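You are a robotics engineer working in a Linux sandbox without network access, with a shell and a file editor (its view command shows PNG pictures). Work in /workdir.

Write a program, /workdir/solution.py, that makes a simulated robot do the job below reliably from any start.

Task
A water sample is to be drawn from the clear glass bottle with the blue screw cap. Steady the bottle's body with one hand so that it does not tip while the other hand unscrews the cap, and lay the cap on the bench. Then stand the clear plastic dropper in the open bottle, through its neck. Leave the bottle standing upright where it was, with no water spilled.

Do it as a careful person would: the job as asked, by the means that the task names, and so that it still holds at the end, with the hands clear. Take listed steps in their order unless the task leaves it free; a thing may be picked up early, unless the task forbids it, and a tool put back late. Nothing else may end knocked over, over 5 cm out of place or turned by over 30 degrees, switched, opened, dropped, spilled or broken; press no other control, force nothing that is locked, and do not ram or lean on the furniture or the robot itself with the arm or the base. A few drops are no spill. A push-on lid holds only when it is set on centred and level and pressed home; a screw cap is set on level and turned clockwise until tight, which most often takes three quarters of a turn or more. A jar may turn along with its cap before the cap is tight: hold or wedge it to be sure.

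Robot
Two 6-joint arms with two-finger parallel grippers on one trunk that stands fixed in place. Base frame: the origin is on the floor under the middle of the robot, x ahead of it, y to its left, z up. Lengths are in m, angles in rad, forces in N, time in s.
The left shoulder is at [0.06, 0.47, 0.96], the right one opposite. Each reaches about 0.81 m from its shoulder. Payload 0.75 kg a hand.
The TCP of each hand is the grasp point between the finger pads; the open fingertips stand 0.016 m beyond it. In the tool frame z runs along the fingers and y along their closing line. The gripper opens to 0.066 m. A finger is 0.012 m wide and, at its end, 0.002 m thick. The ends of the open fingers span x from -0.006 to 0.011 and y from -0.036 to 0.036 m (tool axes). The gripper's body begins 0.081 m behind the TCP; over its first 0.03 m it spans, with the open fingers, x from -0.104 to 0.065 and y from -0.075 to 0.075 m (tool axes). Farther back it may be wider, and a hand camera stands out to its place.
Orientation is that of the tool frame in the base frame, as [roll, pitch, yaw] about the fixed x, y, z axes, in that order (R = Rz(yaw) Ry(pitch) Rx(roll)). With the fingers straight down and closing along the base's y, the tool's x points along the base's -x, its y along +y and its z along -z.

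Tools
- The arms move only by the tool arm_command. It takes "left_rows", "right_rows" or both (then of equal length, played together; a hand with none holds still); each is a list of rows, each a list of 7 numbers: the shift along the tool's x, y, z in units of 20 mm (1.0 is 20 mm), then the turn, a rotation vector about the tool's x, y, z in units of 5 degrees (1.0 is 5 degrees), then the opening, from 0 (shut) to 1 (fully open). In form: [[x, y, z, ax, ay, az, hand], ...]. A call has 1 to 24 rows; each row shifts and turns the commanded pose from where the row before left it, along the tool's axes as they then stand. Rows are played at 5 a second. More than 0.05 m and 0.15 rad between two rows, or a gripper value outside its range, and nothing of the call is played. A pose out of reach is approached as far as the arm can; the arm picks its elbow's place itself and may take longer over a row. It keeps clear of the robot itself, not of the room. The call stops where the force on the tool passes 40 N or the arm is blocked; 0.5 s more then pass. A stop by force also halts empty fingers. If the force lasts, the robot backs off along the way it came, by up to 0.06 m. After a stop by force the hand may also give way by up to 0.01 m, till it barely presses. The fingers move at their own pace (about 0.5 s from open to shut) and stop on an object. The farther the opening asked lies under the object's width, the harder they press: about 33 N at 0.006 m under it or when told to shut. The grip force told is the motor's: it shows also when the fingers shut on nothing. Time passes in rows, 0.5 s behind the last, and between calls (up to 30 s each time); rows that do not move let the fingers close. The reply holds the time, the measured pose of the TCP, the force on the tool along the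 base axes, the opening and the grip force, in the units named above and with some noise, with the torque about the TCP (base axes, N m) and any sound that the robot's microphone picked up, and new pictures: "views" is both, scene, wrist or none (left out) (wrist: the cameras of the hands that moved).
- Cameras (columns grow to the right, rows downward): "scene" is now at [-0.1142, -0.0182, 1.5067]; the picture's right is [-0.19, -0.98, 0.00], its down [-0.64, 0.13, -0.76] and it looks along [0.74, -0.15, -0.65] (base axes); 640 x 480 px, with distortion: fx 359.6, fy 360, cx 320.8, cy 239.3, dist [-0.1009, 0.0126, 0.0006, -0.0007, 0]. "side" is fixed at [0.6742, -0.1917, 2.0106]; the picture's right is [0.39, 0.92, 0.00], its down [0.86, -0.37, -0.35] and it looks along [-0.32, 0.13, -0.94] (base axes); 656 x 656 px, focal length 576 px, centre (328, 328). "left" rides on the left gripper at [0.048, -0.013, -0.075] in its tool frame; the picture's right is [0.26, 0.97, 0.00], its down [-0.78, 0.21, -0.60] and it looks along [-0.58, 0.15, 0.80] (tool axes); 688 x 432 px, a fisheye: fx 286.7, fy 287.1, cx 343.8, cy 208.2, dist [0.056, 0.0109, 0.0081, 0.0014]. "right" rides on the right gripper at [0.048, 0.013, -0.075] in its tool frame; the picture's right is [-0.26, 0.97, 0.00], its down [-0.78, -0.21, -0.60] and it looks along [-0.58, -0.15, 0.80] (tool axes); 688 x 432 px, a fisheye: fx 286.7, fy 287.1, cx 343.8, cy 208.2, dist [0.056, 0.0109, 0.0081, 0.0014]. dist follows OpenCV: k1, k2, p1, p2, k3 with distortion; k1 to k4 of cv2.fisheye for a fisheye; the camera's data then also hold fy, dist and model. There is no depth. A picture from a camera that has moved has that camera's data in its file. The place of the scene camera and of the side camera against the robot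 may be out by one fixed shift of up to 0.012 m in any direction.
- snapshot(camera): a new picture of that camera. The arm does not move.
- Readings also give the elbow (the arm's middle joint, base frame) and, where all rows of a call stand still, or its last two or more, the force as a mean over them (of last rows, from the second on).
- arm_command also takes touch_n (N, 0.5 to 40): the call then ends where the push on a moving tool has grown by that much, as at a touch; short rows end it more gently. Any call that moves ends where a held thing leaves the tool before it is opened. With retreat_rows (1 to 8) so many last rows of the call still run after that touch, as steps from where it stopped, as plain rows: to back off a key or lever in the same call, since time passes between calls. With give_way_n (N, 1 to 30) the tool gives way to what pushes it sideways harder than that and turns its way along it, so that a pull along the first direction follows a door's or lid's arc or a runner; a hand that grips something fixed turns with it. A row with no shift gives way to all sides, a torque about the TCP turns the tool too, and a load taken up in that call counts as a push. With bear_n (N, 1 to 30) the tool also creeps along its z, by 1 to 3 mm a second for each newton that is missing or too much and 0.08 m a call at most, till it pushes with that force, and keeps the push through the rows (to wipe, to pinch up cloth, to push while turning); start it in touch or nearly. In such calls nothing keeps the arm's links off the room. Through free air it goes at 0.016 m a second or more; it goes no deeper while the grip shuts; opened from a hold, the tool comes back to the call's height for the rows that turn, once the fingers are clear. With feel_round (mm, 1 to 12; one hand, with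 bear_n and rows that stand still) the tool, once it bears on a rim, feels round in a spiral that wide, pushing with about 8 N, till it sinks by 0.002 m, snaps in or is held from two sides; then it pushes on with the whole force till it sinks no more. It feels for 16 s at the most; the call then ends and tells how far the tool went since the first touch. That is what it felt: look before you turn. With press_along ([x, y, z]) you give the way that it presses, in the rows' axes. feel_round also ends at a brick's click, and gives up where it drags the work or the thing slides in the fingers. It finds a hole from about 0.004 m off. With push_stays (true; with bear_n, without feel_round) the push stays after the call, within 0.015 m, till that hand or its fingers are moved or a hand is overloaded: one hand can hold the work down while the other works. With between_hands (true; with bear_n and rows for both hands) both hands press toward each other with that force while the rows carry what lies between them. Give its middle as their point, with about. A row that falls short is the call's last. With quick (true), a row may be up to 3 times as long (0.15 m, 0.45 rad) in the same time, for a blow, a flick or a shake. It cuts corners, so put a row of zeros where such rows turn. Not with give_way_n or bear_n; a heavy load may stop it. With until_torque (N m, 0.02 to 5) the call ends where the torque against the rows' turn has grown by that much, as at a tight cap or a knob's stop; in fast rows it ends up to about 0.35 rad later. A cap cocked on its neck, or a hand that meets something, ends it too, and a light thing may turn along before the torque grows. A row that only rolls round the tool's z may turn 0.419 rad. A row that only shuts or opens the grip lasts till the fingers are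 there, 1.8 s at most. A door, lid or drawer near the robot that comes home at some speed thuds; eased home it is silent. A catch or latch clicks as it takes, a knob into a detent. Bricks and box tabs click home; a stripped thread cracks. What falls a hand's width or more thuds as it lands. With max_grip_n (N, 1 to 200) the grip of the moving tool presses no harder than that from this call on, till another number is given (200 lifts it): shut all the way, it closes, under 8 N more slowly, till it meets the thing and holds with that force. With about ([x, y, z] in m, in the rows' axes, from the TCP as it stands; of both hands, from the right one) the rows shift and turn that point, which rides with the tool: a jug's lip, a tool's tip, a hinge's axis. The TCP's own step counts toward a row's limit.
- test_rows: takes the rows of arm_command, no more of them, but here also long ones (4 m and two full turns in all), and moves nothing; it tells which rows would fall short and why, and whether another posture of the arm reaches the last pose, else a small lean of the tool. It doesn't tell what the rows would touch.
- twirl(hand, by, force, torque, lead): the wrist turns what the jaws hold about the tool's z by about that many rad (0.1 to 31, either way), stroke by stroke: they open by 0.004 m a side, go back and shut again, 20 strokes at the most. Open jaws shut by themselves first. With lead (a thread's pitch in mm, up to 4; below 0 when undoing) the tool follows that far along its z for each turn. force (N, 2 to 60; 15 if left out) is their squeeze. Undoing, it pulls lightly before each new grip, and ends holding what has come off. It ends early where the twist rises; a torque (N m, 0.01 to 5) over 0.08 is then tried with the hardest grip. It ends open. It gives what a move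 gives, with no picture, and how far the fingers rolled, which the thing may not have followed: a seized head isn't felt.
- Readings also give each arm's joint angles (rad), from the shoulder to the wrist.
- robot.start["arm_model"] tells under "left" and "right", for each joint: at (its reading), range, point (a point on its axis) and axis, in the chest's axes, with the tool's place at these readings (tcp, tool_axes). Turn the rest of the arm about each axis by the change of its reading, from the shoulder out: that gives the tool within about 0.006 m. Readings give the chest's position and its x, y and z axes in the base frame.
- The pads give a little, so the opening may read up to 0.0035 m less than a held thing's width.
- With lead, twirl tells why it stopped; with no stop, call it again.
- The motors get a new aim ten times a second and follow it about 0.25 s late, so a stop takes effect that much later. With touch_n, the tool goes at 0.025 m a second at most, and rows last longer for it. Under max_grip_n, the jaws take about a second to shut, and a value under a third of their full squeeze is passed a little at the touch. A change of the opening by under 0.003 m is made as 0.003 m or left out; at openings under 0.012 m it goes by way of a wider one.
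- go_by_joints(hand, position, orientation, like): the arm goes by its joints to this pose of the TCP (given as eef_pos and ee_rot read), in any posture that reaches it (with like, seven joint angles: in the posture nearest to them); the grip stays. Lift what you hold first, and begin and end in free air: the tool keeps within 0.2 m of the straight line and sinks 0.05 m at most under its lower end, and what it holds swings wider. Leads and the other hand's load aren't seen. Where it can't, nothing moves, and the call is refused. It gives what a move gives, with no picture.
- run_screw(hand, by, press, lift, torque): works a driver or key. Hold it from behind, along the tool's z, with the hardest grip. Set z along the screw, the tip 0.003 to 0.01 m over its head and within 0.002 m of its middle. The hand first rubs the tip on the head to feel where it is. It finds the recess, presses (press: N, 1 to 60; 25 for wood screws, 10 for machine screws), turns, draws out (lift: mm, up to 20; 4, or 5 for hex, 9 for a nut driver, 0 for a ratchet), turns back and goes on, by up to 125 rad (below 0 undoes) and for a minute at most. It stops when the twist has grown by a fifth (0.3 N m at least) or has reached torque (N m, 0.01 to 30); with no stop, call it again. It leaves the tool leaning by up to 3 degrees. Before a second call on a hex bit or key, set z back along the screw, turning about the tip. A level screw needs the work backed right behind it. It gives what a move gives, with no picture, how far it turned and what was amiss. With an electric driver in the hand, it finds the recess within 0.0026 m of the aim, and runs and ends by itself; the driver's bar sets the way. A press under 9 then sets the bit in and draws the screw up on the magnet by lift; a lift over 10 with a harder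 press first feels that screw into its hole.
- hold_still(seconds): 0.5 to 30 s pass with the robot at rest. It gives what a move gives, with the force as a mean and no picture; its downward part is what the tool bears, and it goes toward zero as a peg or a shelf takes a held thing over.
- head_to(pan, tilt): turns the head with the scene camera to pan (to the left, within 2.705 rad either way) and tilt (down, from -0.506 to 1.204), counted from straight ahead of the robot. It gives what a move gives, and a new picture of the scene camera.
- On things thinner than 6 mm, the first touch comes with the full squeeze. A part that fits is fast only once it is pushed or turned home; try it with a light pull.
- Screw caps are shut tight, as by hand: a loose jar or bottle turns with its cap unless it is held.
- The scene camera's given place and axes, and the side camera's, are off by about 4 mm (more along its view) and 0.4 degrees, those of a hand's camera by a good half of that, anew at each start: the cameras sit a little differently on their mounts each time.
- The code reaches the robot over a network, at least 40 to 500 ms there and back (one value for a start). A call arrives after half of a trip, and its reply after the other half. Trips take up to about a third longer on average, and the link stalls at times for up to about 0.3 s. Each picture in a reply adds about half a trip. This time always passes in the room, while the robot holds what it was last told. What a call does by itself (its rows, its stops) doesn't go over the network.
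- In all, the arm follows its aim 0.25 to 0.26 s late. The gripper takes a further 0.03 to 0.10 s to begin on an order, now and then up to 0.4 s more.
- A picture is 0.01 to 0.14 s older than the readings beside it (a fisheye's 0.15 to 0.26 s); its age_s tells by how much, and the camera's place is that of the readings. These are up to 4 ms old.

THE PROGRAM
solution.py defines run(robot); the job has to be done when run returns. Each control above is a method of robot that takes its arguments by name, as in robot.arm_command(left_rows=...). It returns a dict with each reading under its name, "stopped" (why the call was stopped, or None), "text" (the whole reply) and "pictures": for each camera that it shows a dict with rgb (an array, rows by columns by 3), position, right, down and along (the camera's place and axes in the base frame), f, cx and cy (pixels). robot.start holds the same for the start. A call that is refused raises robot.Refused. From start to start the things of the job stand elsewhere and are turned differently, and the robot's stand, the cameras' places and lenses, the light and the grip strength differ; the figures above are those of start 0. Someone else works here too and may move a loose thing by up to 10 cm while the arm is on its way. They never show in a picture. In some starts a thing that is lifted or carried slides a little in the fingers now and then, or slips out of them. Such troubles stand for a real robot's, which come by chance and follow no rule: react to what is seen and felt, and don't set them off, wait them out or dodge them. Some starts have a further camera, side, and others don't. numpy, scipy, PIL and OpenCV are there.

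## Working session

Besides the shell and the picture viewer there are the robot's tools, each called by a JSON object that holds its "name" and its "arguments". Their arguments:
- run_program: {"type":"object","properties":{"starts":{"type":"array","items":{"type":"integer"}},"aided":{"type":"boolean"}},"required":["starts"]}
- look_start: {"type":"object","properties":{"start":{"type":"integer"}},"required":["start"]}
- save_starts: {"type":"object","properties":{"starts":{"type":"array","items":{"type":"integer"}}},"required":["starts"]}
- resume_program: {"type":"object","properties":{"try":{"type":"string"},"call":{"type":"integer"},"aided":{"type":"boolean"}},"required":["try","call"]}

Start 0 reads:
time: 0.0
left_eef_pos: [0.3, 0.4698, 1.1581]
left_ee_rot: [3.14, -0.007, -3.141]
left_contact_force: [-0.4, 0.3, 0.3]
left_wrist_torque: [0.02, -0.04, 0.04]
left_width: 0.0661
left_finger_force: 0.0
left_joint angles: [0.002, -0.337, 0.0, 1.585, -0.002, 1.901, 0.002]
left_elbow: [0.0169, 0.4701, 1.263]
right_eef_pos: [0.3006, -0.4703, 1.1582]
right_ee_rot: [-3.14, -0.007, 3.138]
right_contact_force: [0.2, -0.3, 0.4]
right_wrist_torque: [-0.04, -0.03, 0.0]
right_width: 0.0661
right_finger_force: 0.0
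right_joint angles: [0.0, -0.337, 0.0, 1.583, -0.002, 1.901, 0.003]
right_elbow: [0.017, -0.4701, 1.2629]
chest position: [-0.0, 0.0, 0.96]
chest axes: [[1.0, 0.0, 0.0], [0.0, 1.0, 0.0], [0.0, 0.0, 1.0]]
head pan, tilt: [-0.194, 0.709]
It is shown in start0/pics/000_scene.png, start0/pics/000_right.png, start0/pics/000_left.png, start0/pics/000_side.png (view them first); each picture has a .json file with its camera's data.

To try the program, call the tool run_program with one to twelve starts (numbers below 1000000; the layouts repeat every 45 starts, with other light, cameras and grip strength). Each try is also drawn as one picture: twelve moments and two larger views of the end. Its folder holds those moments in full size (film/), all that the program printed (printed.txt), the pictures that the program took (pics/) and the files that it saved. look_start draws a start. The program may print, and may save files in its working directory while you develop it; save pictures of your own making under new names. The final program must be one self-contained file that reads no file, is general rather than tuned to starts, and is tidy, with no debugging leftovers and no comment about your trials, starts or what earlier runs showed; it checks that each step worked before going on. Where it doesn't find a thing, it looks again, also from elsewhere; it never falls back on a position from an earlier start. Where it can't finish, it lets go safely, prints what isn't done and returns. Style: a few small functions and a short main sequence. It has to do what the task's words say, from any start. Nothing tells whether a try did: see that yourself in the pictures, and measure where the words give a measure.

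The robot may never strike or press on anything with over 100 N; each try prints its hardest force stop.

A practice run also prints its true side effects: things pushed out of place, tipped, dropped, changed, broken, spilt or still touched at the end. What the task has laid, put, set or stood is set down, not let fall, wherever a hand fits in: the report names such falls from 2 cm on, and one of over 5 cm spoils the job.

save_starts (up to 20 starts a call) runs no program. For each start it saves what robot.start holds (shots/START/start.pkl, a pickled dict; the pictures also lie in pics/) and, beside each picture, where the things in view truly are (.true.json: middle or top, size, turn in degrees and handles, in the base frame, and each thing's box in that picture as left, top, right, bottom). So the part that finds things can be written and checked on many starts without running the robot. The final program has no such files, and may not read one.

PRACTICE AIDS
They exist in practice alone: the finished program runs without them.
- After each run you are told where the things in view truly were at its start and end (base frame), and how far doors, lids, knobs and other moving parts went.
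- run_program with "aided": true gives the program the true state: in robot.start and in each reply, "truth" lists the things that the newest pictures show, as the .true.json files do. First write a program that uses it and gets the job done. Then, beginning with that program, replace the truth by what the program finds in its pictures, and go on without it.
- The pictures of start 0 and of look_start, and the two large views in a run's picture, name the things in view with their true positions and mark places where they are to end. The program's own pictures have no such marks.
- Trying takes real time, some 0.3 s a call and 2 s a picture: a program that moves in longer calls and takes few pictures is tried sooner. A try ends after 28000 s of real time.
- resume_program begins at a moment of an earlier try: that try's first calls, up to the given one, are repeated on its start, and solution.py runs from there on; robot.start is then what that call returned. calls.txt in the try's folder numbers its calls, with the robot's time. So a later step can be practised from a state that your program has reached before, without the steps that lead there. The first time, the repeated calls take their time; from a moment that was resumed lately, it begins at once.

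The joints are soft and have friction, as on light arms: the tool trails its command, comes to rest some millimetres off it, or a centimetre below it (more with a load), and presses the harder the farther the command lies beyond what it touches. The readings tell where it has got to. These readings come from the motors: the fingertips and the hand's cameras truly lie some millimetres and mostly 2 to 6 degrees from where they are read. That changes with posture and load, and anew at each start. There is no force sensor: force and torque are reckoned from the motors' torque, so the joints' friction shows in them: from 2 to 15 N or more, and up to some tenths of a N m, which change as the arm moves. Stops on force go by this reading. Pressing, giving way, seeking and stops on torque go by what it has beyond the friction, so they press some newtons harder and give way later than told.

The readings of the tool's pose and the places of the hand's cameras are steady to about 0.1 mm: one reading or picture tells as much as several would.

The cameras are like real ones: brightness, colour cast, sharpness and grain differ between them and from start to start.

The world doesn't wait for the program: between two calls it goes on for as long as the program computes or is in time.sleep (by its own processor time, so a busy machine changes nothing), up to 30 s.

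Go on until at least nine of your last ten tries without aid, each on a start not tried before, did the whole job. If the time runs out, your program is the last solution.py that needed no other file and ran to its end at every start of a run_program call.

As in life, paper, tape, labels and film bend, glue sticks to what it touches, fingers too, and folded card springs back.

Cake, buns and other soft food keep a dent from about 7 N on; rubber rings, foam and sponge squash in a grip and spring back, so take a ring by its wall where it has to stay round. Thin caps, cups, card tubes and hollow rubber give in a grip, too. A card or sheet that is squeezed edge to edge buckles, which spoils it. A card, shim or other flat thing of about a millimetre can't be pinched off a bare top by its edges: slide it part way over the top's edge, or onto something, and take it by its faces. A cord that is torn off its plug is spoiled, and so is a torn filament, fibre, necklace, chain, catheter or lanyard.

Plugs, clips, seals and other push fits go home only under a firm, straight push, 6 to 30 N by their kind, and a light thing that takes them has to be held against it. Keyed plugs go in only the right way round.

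```bash
cd /workdir; ls -laR . | head -50; cat start0/pics/*.json; nproc; free -g; python3 -V; pip list 2>/dev/null
```

```text
.:
total 16
drwxr-xr-x  4 agent agent 4096 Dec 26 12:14 .
drwxr-xr-x 22 root  root  4096 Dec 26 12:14 ..
drwxr-xr-x  2 agent agent 4096 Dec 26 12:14 pics
drwxr-xr-x  3 agent agent 4096 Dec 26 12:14 start0

./pics:
total 8
drwxr-xr-x 2 agent agent 4096 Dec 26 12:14 .
drwxr-xr-x 4 agent agent 4096 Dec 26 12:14 ..

./start0:
total 12
drwxr-xr-x 3 agent agent 4096 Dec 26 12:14 .
drwxr-xr-x 4 agent agent 4096 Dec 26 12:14 ..
drwxr-xr-x 2 agent agent 4096 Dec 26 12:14 pics

./start0/pics:
total 1692
drwxr-xr-x 2 agent agent   4096 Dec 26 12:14 .
drwxr-xr-x 3 agent agent   4096 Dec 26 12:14 ..
-rw-r--r-- 1 agent agent    270 Jan  1  1970 000_left.json
-rw-r--r-- 1 agent agent 380910 Jan  1  1970 000_left.png
-rw-r--r-- 1 agent agent    272 Jan  1  1970 000_right.json
-rw-r--r-- 1 agent agent 424203 Jan  1  1970 000_right.png
-rw-r--r-- 1 agent agent    280 Jan  1  1970 000_scene.json
-rw-r--r-- 1 agent agent 385853 Jan  1  1970 000_scene.png
-rw-r--r-- 1 agent agent    197 Jan  1  1970 000_side.json
-rw-r--r-- 1 agent agent 509251 Jan  1  1970 000_side.png
{"position": [0.2528, 0.457, 1.2342], "right": [-0.2565, 0.9666, 0.0034], "down": [0.7805, 0.2051, 0.5905], "along": [0.5701, 0.1542, -0.807], "f": 286.7, "cx": 343.8, "cy": 208.2, "fy": 287.1, "dist": [0.056, 0.0109, 0.0081, 0.0014], "model": "fisheye", "age_s": 0.244}{"position": [0.2535, -0.4572, 1.2344], "right": [0.2603, 0.9655, -0.0029], "down": [0.7793, -0.2084, 0.591], "along": [0.57, -0.1562, -0.8066], "f": 286.7, "cx": 343.8, "cy": 208.2, "fy": 287.1, "dist": [0.056, 0.0109, 0.0081, 0.0014], "model": "fisheye", "age_s": 0.205}{"position": [-0.1142, -0.0182, 1.5067], "right": [-0.1923, -0.9813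, 0.0], "down": [-0.6392, 0.1253, -0.7587], "along": [0.7446, -0.1459, -0.6514], "f": 359.6, "cx": 320.8, "cy": 239.3, "fy": 360.0, "dist": [-0.1009, 0.0126, 0.0006, -0.0007, 0], "model": "radial", "age_s": 0.033}{"position": [0.6742, -0.1917, 2.0106], "right": [0.3896, 0.921, 0.0], "down": [0.8643, -0.3656, -0.3454], "along": [-0.3181, 0.1346, -0.9385], "f": 575.5, "cx": 328.0, "cy": 328.0, "age_s": 0.099}2
               total        used        free      shared  buff/cache   available
Mem:               3           0           3           0           0           3
Swap:              0           0           0
Python 3.13.15
```

View /workdir/start0/pics/000_scene.png

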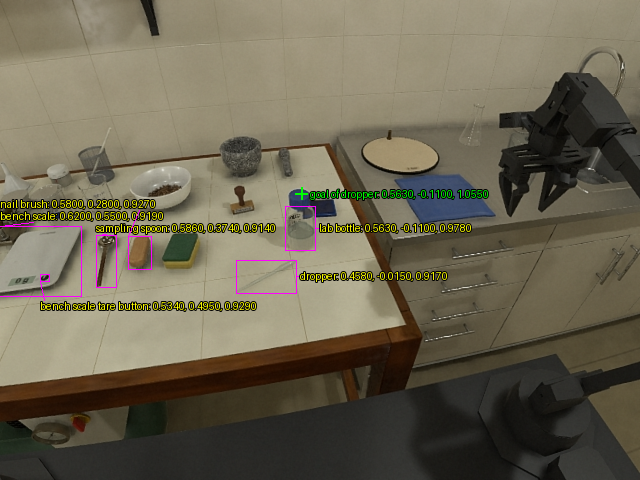

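View /workdir/start0/pics/000_right.png

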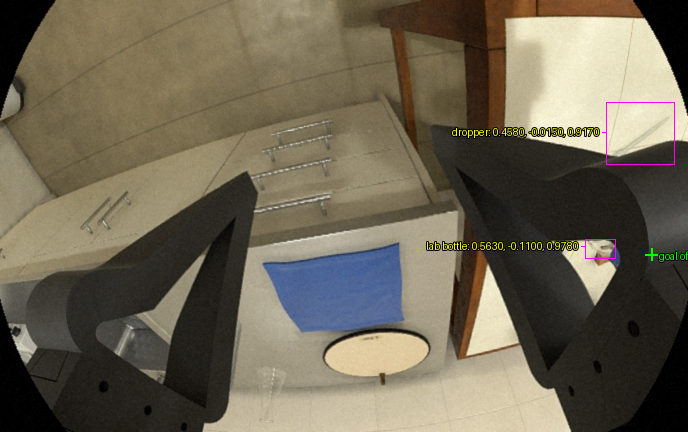

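View /workdir/start0/pics/000_left.png

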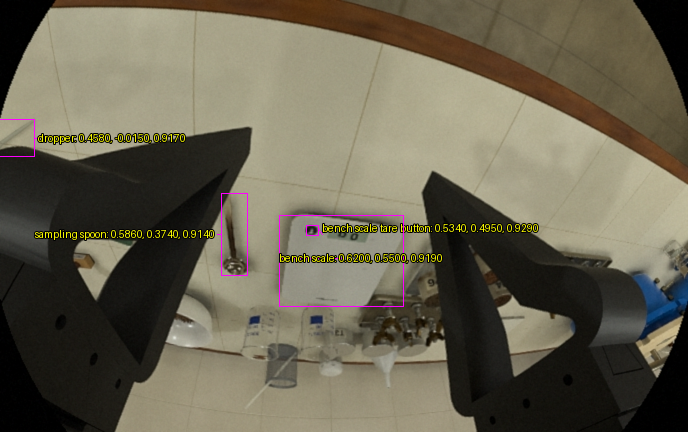

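View /workdir/start0/pics/000_side.png

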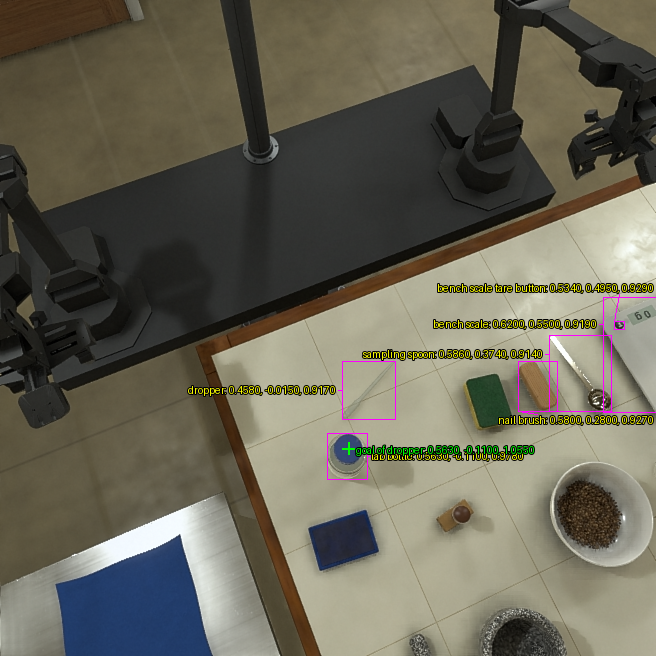

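{"name": "save_starts", "arguments": {"starts": [0,1,2,3,4,5,6,7,8,9,10,11,12,13,14,15,16,17,18,19]}}

```text
shots/0: start.pkl, pics/000_scene.true.json, pics/000_right.true.json, pics/000_left.true.json, pics/000_side.true.json
shots/1: start.pkl, pics/000_scene.true.json, pics/000_right.true.json, pics/000_left.true.json, pics/000_side.true.json
shots/2: start.pkl, pics/000_scene.true.json, pics/000_right.true.json, pics/000_left.true.json, pics/000_side.true.json
shots/3: start.pkl, pics/000_scene.true.json, pics/000_right.true.json, pics/000_left.true.json, pics/000_side.true.json
shots/4: start.pkl, pics/000_scene.true.json, pics/000_right.true.json, pics/000_left.true.json, pics/000_side.true.json
shots/5: start.pkl, pics/000_scene.true.json, pics/000_right.true.json, pics/000_left.true.json, pics/000_side.true.json
shots/6: start.pkl, pics/000_scene.true.json, pics/000_right.true.json, pics/000_left.true.json, pics/000_side.true.json
shots/7: start.pkl, pics/000_scene.true.json, pics/000_right.true.json, pics/000_left.true.json, pics/000_side.true.json
shots/8: start.pkl, pics/000_scene.true.json, pics/000_right.true.json, pics/000_left.true.json, pics/000_side.true.json
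shots/9: start.pkl, pics/000_scene.true.json, pics/000_right.true.json, pics/000_left.true.json, pics/000_side.true.json
shots/10: start.pkl, pics/000_scene.true.json, pics/000_right.true.json, pics/000_left.true.json, pics/000_side.true.json
shots/11: start.pkl, pics/000_scene.true.json, pics/000_right.true.json, pics/000_left.true.json, pics/000_side.true.json
shots/12: start.pkl, pics/000_scene.true.json, pics/000_right.true.json, pics/000_left.true.json, pics/000_side.true.json
shots/13: start.pkl, pics/000_scene.true.json, pics/000_right.true.json, pics/000_left.true.json, pics/000_side.true.json
shots/14: start.pkl, pics/000_scene.true.json, pics/000_right.true.json, pics/000_left.true.json, pics/000_side.true.json
shots/15: start.pkl, pics/000_scene.true.json, pics/000_right.true.json, pics/000_left.true.json, pics/000_side.true.json
shots/16: start.pkl, pics/000_scene.true.json, pics/000_right.true.json, pics/000_left.true.json, pics/000_side.true.json
shots/17: start.pkl, pics/000_scene.true.json, pics/000_right.true.json, pics/000_left.true.json, pics/000_side.true.json
shots/18: start.pkl, pics/000_scene.true.json, pics/000_right.true.json, pics/000_left.true.json, pics/000_side.true.json
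shots/19: start.pkl, pics/000_scene.true.json, pics/000_right.true.json, pics/000_left.true.json, pics/000_side.true.json
```

```bash
cd /workdir; python3 -c "
import numpy, scipy, PIL, cv2
print(numpy.__version__, scipy.__version__, PIL.__version__, cv2.__version__)
"; python3 -c "import matplotlib; print(matplotlib.__version__)"; python3 -c "import torch"; python3 -c "import sklearn"; which gcc g++ cc; ls shots shots/0 shots/0/*
```

```text
2.3.5 1.16.1 12.3.0 4.12.0
shots/0/start.pkl

shots:
0
1
10
11
12
13
14
15
16
17
18
19
2
3
4
5
6
7
8
9

shots/0:
pics
start.pkl

shots/0/pics:
000_left.json
000_left.png
000_left.true.json
000_right.json
000_right.png
000_right.true.json
000_scene.json
000_scene.png
000_scene.true.json
000_side.json
000_side.png
000_side.true.jsonTraceback (most recent call last):
  File "<string>", line 1, in <module>
    import matplotlib; print(matplotlib.__version__)
    ^^^^^^^^^^^^^^^^^
ModuleNotFoundError: No module named 'matplotlib'
Traceback (most recent call last):
  File "<string>", line 1, in <module>
    import torch
ModuleNotFoundError: No module named 'torch'
Traceback (most recent call last):
  File "<string>", line 1, in <module>
    import sklearn
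ModuleNotFoundError: No module named 'sklearn'
which: no gcc in (/usr/local/sbin:/usr/local/bin:/usr/sbin:/usr/bin:/sbin:/bin)
which: no g++ in (/usr/local/sbin:/usr/local/bin:/usr/sbin:/usr/bin:/sbin:/bin)
which: no cc in (/usr/local/sbin:/usr/local/bin:/usr/sbin:/usr/bin:/sbin:/bin)
```

```bash
cd /workdir; cat shots/0/pics/000_scene.true.json; echo; python3 -c "
import pickle,pprint
s=pickle.load(open('shots/0/start.pkl','rb'))
for k,v in s.items():
    if k=='pictures':
        for c,p in v.items(): print(c,{a:(b if a!='rgb' else b.shape) for a,b in p.items()})
    else: print(k,':'); pprint.pprint(v,width=200)
"
```

```text
{"time_s": 0.0, "things": [{"name": "lab bottle", "centre": [0.563, -0.11, 0.978], "size": [0.07, 0.07, 0.136], "yaw": 121.0, "tilt": 0, "foot_top_z": [0.91, 1.046], "box": [285, 206, 315, 250]}, {"name": "dropper", "centre": [0.458, -0.015, 0.917], "size": [0.155, 0.013, 0.014], "yaw": 115.0, "tilt": 0, "foot_top_z": [0.91, 0.924], "box": [236, 260, 296, 293]}, {"name": "bench scale tare button", "centre": [0.534, 0.495, 0.929], "handles": [[0.534, 0.495, 0.931]], "moves": "slides", "axis": [0.0, 0.0, -1.0], "now": -0.0, "shut_open": [0.0, 0.002], "box": [40, 274, 49, 281]}, {"name": "sampling spoon", "centre": [0.586, 0.374, 0.914], "size": [0.172, 0.042, 0.016], "yaw": 5.0, "tilt": 4, "foot_top_z": [0.9, 0.928], "box": [96, 235, 116, 287]}, {"name": "bench scale", "centre": [0.62, 0.55, 0.919], "size": [0.17, 0.22, 0.018], "yaw": -90.0, "tilt": 0, "foot_top_z": [0.91, 0.928], "box": [-14, 226, 81, 296]}, {"name": "nail brush", "centre": [0.58, 0.28, 0.927], "size": [0.095, 0.036, 0.034], "yaw": 0.0, "tilt": 0, "foot_top_z": [0.91, 0.944], "box": [128, 236, 151, 269]}]}
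stopped :
None
text :
('time: 0.0\n'
 'left_eef_pos: [0.3, 0.4698, 1.1581]\n'
 'left_ee_rot: [3.14, -0.007, -3.141]\n'
 'left_contact_force: [-0.4, 0.3, 0.3]\n'
 'left_wrist_torque: [0.02, -0.04, 0.04]\n'
 'left_width: 0.0661\n'
 'left_finger_force: 0.0\n'
 'left_joint angles: [0.002, -0.337, 0.0, 1.585, -0.002, 1.901, 0.002]\n'
 'left_elbow: [0.0169, 0.4701, 1.263]\n'
 'right_eef_pos: [0.3006, -0.4703, 1.1582]\n'
 'right_ee_rot: [-3.14, -0.007, 3.138]\n'
 'right_contact_force: [0.2, -0.3, 0.4]\n'
 'right_wrist_torque: [-0.04, -0.03, 0.0]\n'
 'right_width: 0.0661\n'
 'right_finger_force: 0.0\n'
 'right_joint angles: [0.0, -0.337, 0.0, 1.583, -0.002, 1.901, 0.003]\n'
 'right_elbow: [0.017, -0.4701, 1.2629]\n'
 'chest position: [-0.0, 0.0, 0.96]\n'
 'chest axes: [[1.0, 0.0, 0.0], [0.0, 1.0, 0.0], [0.0, 0.0, 1.0]]\n'
 'head pan, tilt: [-0.194, 0.709]')
time :
0.0
left_eef_pos :
[0.3, 0.4698, 1.1581]
left_ee_rot :
[3.14, -0.007, -3.141]
left_contact_force :
[-0.4, 0.3, 0.3]
left_wrist_torque :
[0.02, -0.04, 0.04]
left_width :
0.0661
left_finger_force :
0.0
left_joint angles :
[0.002, -0.337, 0.0, 1.585, -0.002, 1.901, 0.002]
left_elbow :
[0.0169, 0.4701, 1.263]
right_eef_pos :
[0.3006, -0.4703, 1.1582]
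right_ee_rot :
[-3.14, -0.007, 3.138]
right_contact_force :
[0.2, -0.3, 0.4]
right_wrist_torque :
[-0.04, -0.03, 0.0]
right_width :
0.0661
right_finger_force :
0.0
right_joint angles :
[0.0, -0.337, 0.0, 1.583, -0.002, 1.901, 0.003]
right_elbow :
[0.017, -0.4701, 1.2629]
chest position :
[-0.0, 0.0, 0.96]
chest axes :
[[1.0, 0.0, 0.0], [0.0, 1.0, 0.0], [0.0, 0.0, 1.0]]
head pan, tilt :
[-0.194, 0.709]
scene {'position': array([-0.1142, -0.0182,  1.5067]), 'right': array([-0.1923, -0.9813,  0.    ]), 'down': array([-0.6392,  0.1253, -0.7587]), 'along': array([ 0.7446, -0.1459, -0.6514]), 'f': 359.6, 'cx': 320.8, 'cy': 239.3, 'fy': 360.0, 'dist': array([-0.1009,  0.0126,  0.0006, -0.0007,  0.    ]), 'model': 'radial', 'age_s': 0.033, 'rgb': (480, 640, 3)}
right {'position': array([ 0.2535, -0.4572,  1.2344]), 'right': array([ 0.2603,  0.9655, -0.0029]), 'down': array([ 0.7793, -0.2084,  0.591 ]), 'along': array([ 0.57  , -0.1562, -0.8066]), 'f': 286.7, 'cx': 343.8, 'cy': 208.2, 'fy': 287.1, 'dist': array([0.056 , 0.0109, 0.0081, 0.0014]), 'model': 'fisheye', 'age_s': 0.205, 'rgb': (432, 688, 3)}
left {'position': array([0.2528, 0.457 , 1.2342]), 'right': array([-0.2565,  0.9666,  0.0034]), 'down': array([0.7805, 0.2051, 0.5905]), 'along': array([ 0.5701,  0.1542, -0.807 ]), 'f': 286.7, 'cx': 343.8, 'cy': 208.2, 'fy': 287.1, 'dist': array([0.056 , 0.0109, 0.0081, 0.0014]), 'model': 'fisheye', 'age_s': 0.244, 'rgb': (432, 688, 3)}
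side {'position': array([ 0.6742, -0.1917,  2.0106]), 'right': array([0.3896, 0.921 , 0.    ]), 'down': array([ 0.8643, -0.3656, -0.3454]), 'along': array([-0.3181,  0.1346, -0.9385]), 'f': 575.5, 'cx': 328.0, 'cy': 328.0, 'age_s': 0.099, 'rgb': (656, 656, 3)}
arm_model :
{'left': {'at': [0.00175, -0.33667, 0.0, 1.58511, -0.0014, 1.90119, 0.0014],
          'axis': [[0.0, 0.0, -1.0], [0.0018, 1.0, 0.0], [0.0, 0.0, 0.0], [0.0018, 1.0, 0.0], [-0.9485, 0.0017, -0.3169], [0.0013, 1.0, 0.0014], [0.008, -0.0014, 1.0]],
          'point': [[0.06, 0.47, -0.0481], [0.06, 0.47, 0.0], [0.06, 0.47, 0.0], [0.0171, 0.4701, 0.3028], [0.2068, 0.4697, 0.3662], [0.3016, 0.4696, 0.3979], [0.3008, 0.4697, 0.2931]],
          'range': [[-3.05433, 3.05433], [-1.81514, 1.22173], [0.0, 0.0], [0.03491, 3.10669], [-3.05433, 3.05433], [-1.8326, 2.19911], [-3.05433, 3.05433]],
          'slides': [False, False, False, False, False, False, False],
          'tcp': [0.3001, 0.4699, 0.1982],
          'tool_axes': [[-1.0, -0.0009, 0.0072], [-0.0009, 1.0, 0.0014], [-0.0072, 0.0014, -1.0]]},
 'right': {'at': [-0.00017, -0.33598, 0.0, 1.58371, -0.00105, 1.90119, 0.00297],
           'axis': [[0.0, 0.0, 1.0], [0.0002, 1.0, 0.0], [0.0, 0.0, 0.0], [0.0002, 1.0, 0.0], [0.9482, -0.0002, 0.3176], [0.0005, 1.0, -0.001], [-0.0072, -0.001, -1.0]],
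           'point': [[0.06, -0.47, -0.048], [0.06, -0.47, 0.0], [0.06, -0.47, 0.0], [0.0173, -0.47, 0.3029], [0.2069, -0.47, 0.3664], [0.3018, -0.47, 0.3981], [0.301, -0.4701, 0.2934]],
           'range': [[-3.05433, 3.05433], [-1.81514, 1.22173], [0.0, 0.0], [0.03491, 3.10669], [-3.05433, 3.05433], [-1.8326, 2.19911], [-3.05433, 3.05433]],
           'slides': [False, False, False, False, False, False, False],
           'tcp': [0.3004, -0.4702, 0.1984],
           'tool_axes': [[-1.0, 0.0042, 0.0064], [0.0042, 1.0, -0.001], [-0.0064, -0.001, -1.0]]}}
```

{"name": "save_starts", "arguments": {"starts": [20,21,22,23,24,25,26,27,28,29,30,31,32,33,34,35,36,37,38,39]}}

```text
shots/20: start.pkl, pics/000_scene.true.json, pics/000_right.true.json, pics/000_left.true.json, pics/000_side.true.json
shots/21: start.pkl, pics/000_scene.true.json, pics/000_right.true.json, pics/000_left.true.json, pics/000_side.true.json
shots/22: start.pkl, pics/000_scene.true.json, pics/000_right.true.json, pics/000_left.true.json, pics/000_side.true.json
shots/23: start.pkl, pics/000_scene.true.json, pics/000_right.true.json, pics/000_left.true.json, pics/000_side.true.json
shots/24: start.pkl, pics/000_scene.true.json, pics/000_right.true.json, pics/000_left.true.json, pics/000_side.true.json
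shots/25: start.pkl, pics/000_scene.true.json, pics/000_right.true.json, pics/000_left.true.json, pics/000_side.true.json
shots/26: start.pkl, pics/000_scene.true.json, pics/000_right.true.json, pics/000_left.true.json, pics/000_side.true.json
shots/27: start.pkl, pics/000_scene.true.json, pics/000_right.true.json, pics/000_left.true.json, pics/000_side.true.json
shots/28: start.pkl, pics/000_scene.true.json, pics/000_right.true.json, pics/000_left.true.json, pics/000_side.true.json
shots/29: start.pkl, pics/000_scene.true.json, pics/000_right.true.json, pics/000_left.true.json, pics/000_side.true.json
shots/30: start.pkl, pics/000_scene.true.json, pics/000_right.true.json, pics/000_left.true.json, pics/000_side.true.json
shots/31: start.pkl, pics/000_scene.true.json, pics/000_right.true.json, pics/000_left.true.json, pics/000_side.true.json
shots/32: start.pkl, pics/000_scene.true.json, pics/000_right.true.json, pics/000_left.true.json, pics/000_side.true.json
shots/33: start.pkl, pics/000_scene.true.json, pics/000_right.true.json, pics/000_left.true.json, pics/000_side.true.json
shots/34: start.pkl, pics/000_scene.true.json, pics/000_right.true.json, pics/000_left.true.json, pics/000_side.true.json
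shots/35: start.pkl, pics/000_scene.true.json, pics/000_right.true.json, pics/000_left.true.json, pics/000_side.true.json
shots/36: start.pkl, pics/000_scene.true.json, pics/000_right.true.json, pics/000_left.true.json, pics/000_side.true.json
shots/37: start.pkl, pics/000_scene.true.json, pics/000_right.true.json, pics/000_left.true.json, pics/000_side.true.json
shots/38: start.pkl, pics/000_scene.true.json, pics/000_right.true.json, pics/000_left.true.json, pics/000_side.true.json
shots/39: start.pkl, pics/000_scene.true.json, pics/000_right.true.json, pics/000_left.true.json, pics/000_side.true.json
```

{"name": "save_starts", "arguments": {"starts": [40,41,42,43,44,45,46,47,90,91]}}

```text
shots/40: start.pkl, pics/000_scene.true.json, pics/000_right.true.json, pics/000_left.true.json, pics/000_side.true.json
shots/41: start.pkl, pics/000_scene.true.json, pics/000_right.true.json, pics/000_left.true.json, pics/000_side.true.json
shots/42: start.pkl, pics/000_scene.true.json, pics/000_right.true.json, pics/000_left.true.json, pics/000_side.true.json
shots/43: start.pkl, pics/000_scene.true.json, pics/000_right.true.json, pics/000_left.true.json, pics/000_side.true.json
shots/44: start.pkl, pics/000_scene.true.json, pics/000_right.true.json, pics/000_left.true.json, pics/000_side.true.json
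shots/45: start.pkl, pics/000_scene.true.json, pics/000_right.true.json, pics/000_left.true.json, pics/000_side.true.json
shots/46: start.pkl, pics/000_scene.true.json, pics/000_right.true.json, pics/000_left.true.json, pics/000_side.true.json
shots/47: start.pkl, pics/000_scene.true.json, pics/000_right.true.json, pics/000_left.true.json, pics/000_side.true.json
shots/90: start.pkl, pics/000_scene.true.json, pics/000_right.true.json, pics/000_left.true.json, pics/000_side.true.json
shots/91: start.pkl, pics/000_scene.true.json, pics/000_right.true.json, pics/000_left.true.json, pics/000_side.true.json
```

```bash
cd /workdir; cat > summ.py <<'E'
import json,glob,pickle,os
import numpy as np
ids=sorted(int(d) for d in os.listdir('shots'))
for i in ids:
    th={}
    for f in glob.glob(f'shots/{i}/pics/*.true.json'):
        for t in json.load(open(f))['things']: th[t['name']]=t
    s=pickle.load(open(f'shots/{i}/start.pkl','rb'))
    b=th.get('lab bottle');d=th.get('dropper')
    print(i,'B',b['centre'],b['size'],b['yaw'],'D',d['centre'],d['size'],d['yaw'],d['tilt'],'dist %.3f'%np.hypot(*(np.array(b['centre'])-d['centre'])[:2]),list(s['pictures']).count('side'),s['left_eef_pos'],s['text'].split('\n')[-1],s['chest position'] if 'chest position' in s else '',[n for n in th if n not in('lab bottle','dropper','bench scale tare button')])
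E
python3 summ.py
```

```text
0 B [0.563, -0.11, 0.978] [0.07, 0.07, 0.136] 121.0 D [0.458, -0.015, 0.917] [0.155, 0.013, 0.014] 115.0 0 dist 0.142 1 [0.3, 0.4698, 1.1581] head pan, tilt: [-0.194, 0.709] [-0.0, 0.0, 0.96] ['sampling spoon', 'bench scale', 'nail brush']
1 B [0.506, 0.038, 0.978] [0.07, 0.07, 0.136] 149.0 D [0.416, -0.122, 0.917] [0.155, 0.013, 0.014] 160.0 0 dist 0.184 1 [0.3002, 0.47, 1.1583] head pan, tilt: [-0.058, 0.841] [-0.0, -0.0, 0.96] ['sampling spoon', 'bench scale', 'nail brush', 'soil core']
2 B [0.569, -0.119, 0.978] [0.07, 0.07, 0.136] 94.0 D [0.499, -0.015, 0.917] [0.155, 0.013, 0.014] 24.0 0 dist 0.125 1 [0.3006, 0.4703, 1.1582] head pan, tilt: [-0.066, 0.761] [0.0, -0.0, 0.96] ['soil core', 'bench scale', 'sampling spoon']
3 B [0.442, -0.071, 0.978] [0.07, 0.07, 0.136] -7.0 D [0.324, -0.253, 0.917] [0.155, 0.013, 0.014] 37.0 0 dist 0.217 1 [0.3006, 0.4697, 1.1581] head pan, tilt: [0.012, 0.785] [-0.0001, 0.0, 0.9601] ['bench scale', 'soil core', 'sampling spoon', 'nail brush', 'cap']
4 B [0.474, 0.109, 0.978] [0.07, 0.07, 0.136] 106.0 D [0.415, 0.014, 0.917] [0.155, 0.013, 0.014] 180.0 0 dist 0.112 1 [0.3004, 0.4698, 1.1582] head pan, tilt: [0.023, 0.846] [-0.0002, 0.0001, 0.9598] ['nail brush', 'sampling spoon', 'sponge', 'cap', 'bench scale']
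5 B [0.581, -0.107, 0.978] [0.07, 0.07, 0.136] -24.0 D [0.428, 0.096, 0.917] [0.155, 0.013, 0.014] 117.0 0 dist 0.254 1 [0.3001, 0.4701, 1.1582] head pan, tilt: [0.103, 0.665] [0.0002, 0.0002, 0.96] ['sampling spoon', 'bench scale', 'nail brush', 'soil core']
6 B [0.494, -0.036, 0.978] [0.07, 0.07, 0.136] -178.0 D [0.373, -0.026, 0.917] [0.155, 0.013, 0.014] -66.0 0 dist 0.121 1 [0.3005, 0.4702, 1.1581] head pan, tilt: [-0.169, 0.653] [0.0003, 0.0001, 0.96] ['nail brush', 'sampling spoon', 'bench scale', 'sponge']
7 B [0.403, 0.007, 0.978] [0.07, 0.07, 0.136] -27.0 D [0.295, -0.122, 0.917] [0.155, 0.013, 0.014] 11.0 0 dist 0.168 1 [0.3002, 0.4702, 1.1583] head pan, tilt: [-0.314, 0.929] [-0.0002, -0.0001, 0.9599] ['soil core', 'bench scale', 'sampling spoon']
8 B [0.521, 0.074, 0.978] [0.07, 0.07, 0.136] 135.0 D [0.376, 0.081, 0.917] [0.155, 0.013, 0.014] 50.0 0 dist 0.145 1 [0.3003, 0.4706, 1.1581] head pan, tilt: [0.302, 0.787] [0.0001, 0.0001, 0.96] ['nail brush', 'sampling spoon', 'bench scale']
9 B [0.578, -0.128, 0.978] [0.07, 0.07, 0.136] 83.0 D [0.413, -0.124, 0.917] [0.155, 0.013, 0.014] -61.0 0 dist 0.165 1 [0.3006, 0.4695, 1.1579] head pan, tilt: [-0.321, 0.752] [-0.0, 0.0002, 0.96] ['sampling spoon', 'bench scale', 'nail brush', 'soil core']
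10 B [0.451, -0.039, 0.978] [0.07, 0.07, 0.136] 29.0 D [0.447, -0.224, 0.917] [0.155, 0.013, 0.014] -136.0 0 dist 0.185 1 [0.3002, 0.47, 1.1581] head pan, tilt: [-0.223, 0.688] [-0.0002, 0.0, 0.96] ['nail brush', 'sampling spoon', 'bench scale']
11 B [0.587, -0.114, 0.978] [0.07, 0.07, 0.136] 128.0 D [0.358, 0.05, 0.917] [0.155, 0.013, 0.014] 34.0 0 dist 0.282 1 [0.3003, 0.4697, 1.1582] head pan, tilt: [-0.042, 0.625] [-0.0, 0.0, 0.96] ['soil core', 'bench scale']
12 B [0.484, -0.215, 0.978] [0.07, 0.07, 0.136] -138.0 D [0.317, -0.165, 0.917] [0.155, 0.013, 0.014] 62.0 0 dist 0.174 1 [0.3009, 0.4697, 1.1583] head pan, tilt: [-0.056, 0.686] [-0.0001, 0.0001, 0.9601] ['cap', 'bench scale', 'soil core', 'sampling spoon', 'nail brush']
13 B [0.51, 0.031, 0.978] [0.07, 0.07, 0.136] 122.0 D [0.346, 0.079, 0.917] [0.155, 0.013, 0.014] -132.0 0 dist 0.171 1 [0.3005, 0.4703, 1.1584] head pan, tilt: [0.223, 0.675] [-0.0, -0.0001, 0.9601] ['nail brush', 'sampling spoon', 'sponge', 'bench scale']
14 B [0.43, -0.117, 0.978] [0.07, 0.07, 0.136] -125.0 D [0.281, 0.016, 0.917] [0.155, 0.013, 0.014] -71.0 0 dist 0.200 1 [0.3005, 0.4704, 1.1573] head pan, tilt: [0.04, 0.874] [0.0, 0.0, 0.9601] ['nail brush', 'cap', 'sampling spoon', 'bench scale', 'sponge']
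15 B [0.432, -0.058, 0.978] [0.07, 0.07, 0.136] -152.0 D [0.33, 0.051, 0.917] [0.155, 0.013, 0.014] -11.0 0 dist 0.149 1 [0.3002, 0.47, 1.1576] head pan, tilt: [-0.044, 0.684] [-0.0001, 0.0001, 0.9601] ['sampling spoon', 'bench scale', 'nail brush', 'soil core', 'cap']
16 B [0.563, -0.066, 0.978] [0.07, 0.07, 0.136] -125.0 D [0.431, 0.083, 0.917] [0.155, 0.013, 0.014] 93.0 0 dist 0.199 1 [0.3002, 0.4704, 1.1585] head pan, tilt: [-0.126, 0.599] [0.0, 0.0001, 0.9599] ['nail brush', 'sampling spoon']
17 B [0.543, -0.145, 0.978] [0.07, 0.07, 0.136] -3.0 D [0.483, -0.027, 0.917] [0.155, 0.013, 0.014] -45.0 0 dist 0.132 1 [0.3002, 0.4702, 1.1584] head pan, tilt: [-0.086, 0.613] [-0.0, 0.0, 0.9599] ['cap', 'nail brush', 'sampling spoon', 'bench scale']
18 B [0.635, 0.044, 0.978] [0.07, 0.07, 0.136] -59.0 D [0.315, 0.034, 0.917] [0.155, 0.013, 0.014] 101.0 0 dist 0.320 1 [0.3005, 0.4706, 1.1578] head pan, tilt: [0.143, 0.812] [-0.0002, 0.0001, 0.9599] ['nail brush', 'sponge', 'sampling spoon']
19 B [0.507, -0.082, 0.978] [0.07, 0.07, 0.136] 177.0 D [0.368, 0.075, 0.917] [0.155, 0.013, 0.014] -4.0 0 dist 0.210 1 [0.2999, 0.47, 1.158] head pan, tilt: [-0.103, 0.609] [0.0, -0.0001, 0.9599] ['sampling spoon', 'bench scale', 'nail brush', 'soil core']
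20 B [0.57, 0.13, 0.978] [0.07, 0.07, 0.136] 138.0 D [0.471, -0.015, 0.917] [0.155, 0.013, 0.014] 36.0 0 dist 0.176 1 [0.3004, 0.4702, 1.1588] head pan, tilt: [0.009, 0.731] [0.0001, -0.0001, 0.9599] ['nail brush', 'sampling spoon', 'sponge', 'bench scale', 'cap']
21 B [0.582, -0.127, 0.978] [0.07, 0.07, 0.136] 38.0 D [0.421, -0.106, 0.917] [0.155, 0.013, 0.014] -89.0 0 dist 0.162 1 [0.3008, 0.4698, 1.1577] head pan, tilt: [-0.169, 0.649] [-0.0001, -0.0001, 0.9601] ['soil core', 'core tray', 'bench scale']
22 B [0.56, 0.094, 0.978] [0.07, 0.07, 0.136] -41.0 D [0.351, 0.085, 0.917] [0.155, 0.013, 0.014] 22.0 0 dist 0.209 1 [0.3008, 0.4698, 1.1579] head pan, tilt: [0.265, 0.745] [0.0, -0.0, 0.96] ['nail brush', 'sampling spoon', 'sponge', 'bench scale']
23 B [0.4, 0.017, 0.978] [0.07, 0.07, 0.136] -8.0 D [0.373, -0.118, 0.917] [0.155, 0.013, 0.014] 120.0 0 dist 0.138 1 [0.3003, 0.4697, 1.1582] head pan, tilt: [-0.26, 0.721] [-0.0001, 0.0002, 0.9601] ['sampling spoon', 'bench scale', 'nail brush', 'soil core']
24 B [0.512, 0.07, 0.978] [0.07, 0.07, 0.136] -51.0 D [0.302, -0.035, 0.917] [0.155, 0.013, 0.014] 108.0 0 dist 0.235 1 [0.2998, 0.4696, 1.1584] head pan, tilt: [0.295, 0.794] [-0.0, -0.0001, 0.9601] ['sampling spoon', 'bench scale', 'nail brush', 'soil core']
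25 B [0.475, -0.1, 0.978] [0.07, 0.07, 0.136] 105.0 D [0.442, 0.141, 0.917] [0.155, 0.013, 0.014] -167.0 0 dist 0.243 1 [0.3004, 0.4703, 1.1575] head pan, tilt: [0.204, 0.613] [-0.0001, 0.0, 0.9599] ['nail brush', 'sampling spoon', 'sponge', 'cap', 'bench scale']
26 B [0.606, -0.13, 0.978] [0.07, 0.07, 0.136] -140.0 D [0.409, -0.001, 0.917] [0.155, 0.013, 0.014] 160.0 0 dist 0.235 1 [0.3005, 0.4697, 1.1578] head pan, tilt: [-0.318, 0.726] [-0.0, 0.0, 0.96] ['soil core', 'bench scale', 'sampling spoon']
27 B [0.56, 0.157, 0.978] [0.07, 0.07, 0.136] 161.0 D [0.398, 0.174, 0.917] [0.155, 0.013, 0.014] -2.0 0 dist 0.163 1 [0.3005, 0.4706, 1.1586] head pan, tilt: [0.468, 0.604] [0.0001, -0.0, 0.9599] ['nail brush', 'sampling spoon', 'sponge', 'cap', 'bench scale']
28 B [0.634, -0.215, 0.978] [0.07, 0.07, 0.136] 146.0 D [0.395, -0.042, 0.917] [0.155, 0.013, 0.014] -37.0 0 dist 0.295 1 [0.3003, 0.4702, 1.1581] head pan, tilt: [-0.213, 0.745] [-0.0001, 0.0, 0.96] ['soil core', 'cap', 'core tray', 'bench scale']
29 B [0.433, -0.206, 0.978] [0.07, 0.07, 0.136] 67.0 D [0.465, -0.047, 0.917] [0.155, 0.013, 0.014] -20.0 0 dist 0.162 1 [0.3002, 0.4699, 1.1577] head pan, tilt: [-0.168, 0.602] [-0.0001, 0.0, 0.9599] ['cap', 'sampling spoon', 'bench scale', 'nail brush']
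30 B [0.504, -0.019, 0.978] [0.07, 0.07, 0.136] -173.0 D [0.352, 0.007, 0.917] [0.155, 0.013, 0.014] -171.0 0 dist 0.154 1 [0.3006, 0.4705, 1.1578] head pan, tilt: [-0.072, 0.901] [0.0001, -0.0, 0.9599] ['soil core', 'bench scale', 'sampling spoon']
31 B [0.586, -0.1, 0.978] [0.07, 0.07, 0.136] 11.0 D [0.359, 0.072, 0.917] [0.155, 0.013, 0.014] 96.0 0 dist 0.285 1 [0.3005, 0.47, 1.1578] head pan, tilt: [-0.009, 0.661] [-0.0, -0.0001, 0.9603] ['nail brush', 'sampling spoon']
32 B [0.582, -0.066, 0.978] [0.07, 0.07, 0.136] -94.0 D [0.409, -0.034, 0.917] [0.155, 0.013, 0.014] -113.0 0 dist 0.176 1 [0.3008, 0.4698, 1.158] head pan, tilt: [-0.225, 0.78] [-0.0001, -0.0, 0.9597] ['bench scale', 'soil core']
33 B [0.45, 0.081, 0.978] [0.07, 0.07, 0.136] -81.0 D [0.292, -0.006, 0.917] [0.155, 0.013, 0.014] 68.0 0 dist 0.180 1 [0.3002, 0.4705, 1.1584] head pan, tilt: [-0.276, 0.668] [-0.0, -0.0002, 0.9598] ['bench scale', 'soil core', 'sampling spoon', 'cap', 'nail brush']
34 B [0.575, -0.163, 0.978] [0.07, 0.07, 0.136] -9.0 D [0.357, -0.111, 0.917] [0.155, 0.013, 0.014] -110.0 0 dist 0.224 1 [0.3004, 0.4704, 1.1578] head pan, tilt: [0.047, 0.864] [-0.0, 0.0, 0.9598] ['soil core', 'bench scale', 'cap', 'sampling spoon']
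35 B [0.497, -0.065, 0.978] [0.07, 0.07, 0.136] 105.0 D [0.359, -0.119, 0.917] [0.155, 0.013, 0.014] 34.0 0 dist 0.148 1 [0.3006, 0.4706, 1.1577] head pan, tilt: [-0.019, 0.787] [-0.0, -0.0, 0.96] ['sampling spoon', 'bench scale', 'nail brush', 'soil core']
36 B [0.647, 0.224, 0.978] [0.07, 0.07, 0.136] -115.0 D [0.412, 0.057, 0.917] [0.155, 0.013, 0.014] 44.0 0 dist 0.288 1 [0.2978, 0.2945, 1.2344] head pan, tilt: [0.169, 0.742] [0.0, -0.0001, 0.9599] ['cap']
37 B [0.484, -0.036, 0.978] [0.07, 0.07, 0.136] -56.0 D [0.361, -0.137, 0.917] [0.155, 0.013, 0.014] -86.0 0 dist 0.159 1 [0.3002, 0.4697, 1.1575] head pan, tilt: [-0.312, 0.674] [0.0001, 0.0, 0.96] ['soil core', 'bench scale', 'sampling spoon']
38 B [0.636, 0.154, 0.978] [0.07, 0.07, 0.136] -97.0 D [0.482, 0.01, 0.917] [0.155, 0.013, 0.014] -139.0 0 dist 0.211 1 [0.3005, 0.4697, 1.1579] head pan, tilt: [-0.019, 0.567] [-0.0, -0.0001, 0.9599] ['nail brush', 'sampling spoon', 'sponge', 'bench scale']
39 B [0.59, 0.116, 0.978] [0.07, 0.07, 0.136] 169.0 D [0.458, 0.042, 0.917] [0.155, 0.013, 0.014] -162.0 0 dist 0.151 1 [0.3004, 0.4696, 1.1586] head pan, tilt: [0.401, 0.766] [0.0, 0.0, 0.9598] ['sponge', 'nail brush']
40 B [0.526, -0.109, 0.978] [0.07, 0.07, 0.136] 4.0 D [0.443, 0.061, 0.917] [0.155, 0.013, 0.014] 103.0 0 dist 0.189 1 [0.3001, 0.4698, 1.1579] head pan, tilt: [-0.278, 0.513] [0.0001, 0.0001, 0.9601] ['sampling spoon', 'bench scale', 'nail brush', 'cap']
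41 B [0.598, -0.116, 0.978] [0.07, 0.07, 0.136] 169.0 D [0.336, 0.046, 0.917] [0.155, 0.013, 0.014] -27.0 0 dist 0.308 1 [0.3004, 0.4699, 1.1581] head pan, tilt: [0.108, 0.826] [-0.0001, 0.0001, 0.9601] ['soil core', 'bench scale', 'sampling spoon']
42 B [0.511, -0.028, 0.978] [0.07, 0.07, 0.136] 37.0 D [0.38, -0.169, 0.917] [0.155, 0.013, 0.014] -125.0 0 dist 0.192 1 [0.3004, 0.4697, 1.1584] head pan, tilt: [-0.433, 0.899] [0.0001, -0.0002, 0.96] ['soil core', 'bench scale', 'sampling spoon']
43 B [0.56, -0.074, 0.978] [0.07, 0.07, 0.136] -86.0 D [0.357, 0.02, 0.917] [0.155, 0.013, 0.014] 121.0 0 dist 0.224 1 [0.3007, 0.4696, 1.1581] head pan, tilt: [0.134, 0.628] [0.0001, 0.0001, 0.96] ['bench scale', 'soil core', 'sampling spoon', 'nail brush']
44 B [0.568, 0.113, 0.978] [0.07, 0.07, 0.136] 166.0 D [0.455, 0.151, 0.917] [0.155, 0.013, 0.014] 120.0 0 dist 0.119 1 [0.3004, 0.4702, 1.1583] head pan, tilt: [-0.155, 0.684] [0.0, 0.0001, 0.96] ['nail brush', 'sampling spoon', 'bench scale', 'sponge']
45 B [0.563, -0.11, 0.978] [0.07, 0.07, 0.136] 121.0 D [0.458, -0.015, 0.917] [0.155, 0.013, 0.014] 115.0 0 dist 0.142 1 [0.2999, 0.4699, 1.1582] head pan, tilt: [-0.042, 0.85] [-0.0002, -0.0, 0.9601] ['sampling spoon', 'bench scale', 'nail brush', 'soil core']
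46 B [0.506, 0.038, 0.978] [0.07, 0.07, 0.136] 149.0 D [0.416, -0.122, 0.917] [0.155, 0.013, 0.014] 160.0 0 dist 0.184 1 [0.3005, 0.4702, 1.1583] head pan, tilt: [-0.157, 0.613] [0.0001, -0.0002, 0.9598] ['sampling spoon', 'bench scale', 'nail brush', 'soil core']
47 B [0.569, -0.119, 0.978] [0.07, 0.07, 0.136] 94.0 D [0.499, -0.015, 0.917] [0.155, 0.013, 0.014] 24.0 0 dist 0.125 1 [0.3004, 0.4701, 1.1582] head pan, tilt: [-0.26, 0.73] [-0.0001, -0.0001, 0.9601] ['soil core', 'bench scale', 'sampling spoon']
90 B [0.563, -0.11, 0.978] [0.07, 0.07, 0.136] 121.0 D [0.458, -0.015, 0.917] [0.155, 0.013, 0.014] 115.0 0 dist 0.142 1 [0.3002, 0.4698, 1.158] head pan, tilt: [-0.131, 0.625] [0.0001, 0.0001, 0.96] ['sampling spoon', 'bench scale', 'nail brush', 'soil core']
91 B [0.506, 0.038, 0.978] [0.07, 0.07, 0.136] 149.0 D [0.416, -0.122, 0.917] [0.155, 0.013, 0.014] 160.0 0 dist 0.184 1 [0.3004, 0.4701, 1.158] head pan, tilt: [-0.206, 0.728] [0.0001, 0.0, 0.9599] ['sampling spoon', 'bench scale', 'nail brush', 'soil core']
```

```bash
cd /workdir; mkdir -p v; python3 -c "
import cv2,numpy as np
for k in range(4):
    ims=[]
    for i in range(k*12,k*12+12):
        im=cv2.imread(f'shots/{i}/pics/000_scene.png'); cv2.putText(im,str(i),(5,25),0,0.8,(0,255,255),2); ims.append(cv2.resize(im,(480,360),interpolation=cv2.INTER_AREA))
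    cv2.imwrite(f'v/scene{k}.jpg',np.vstack([np.hstack(ims[r*4:r*4+4]) for r in range(3)]),[1,92])
"
```

```text
(no output)
```

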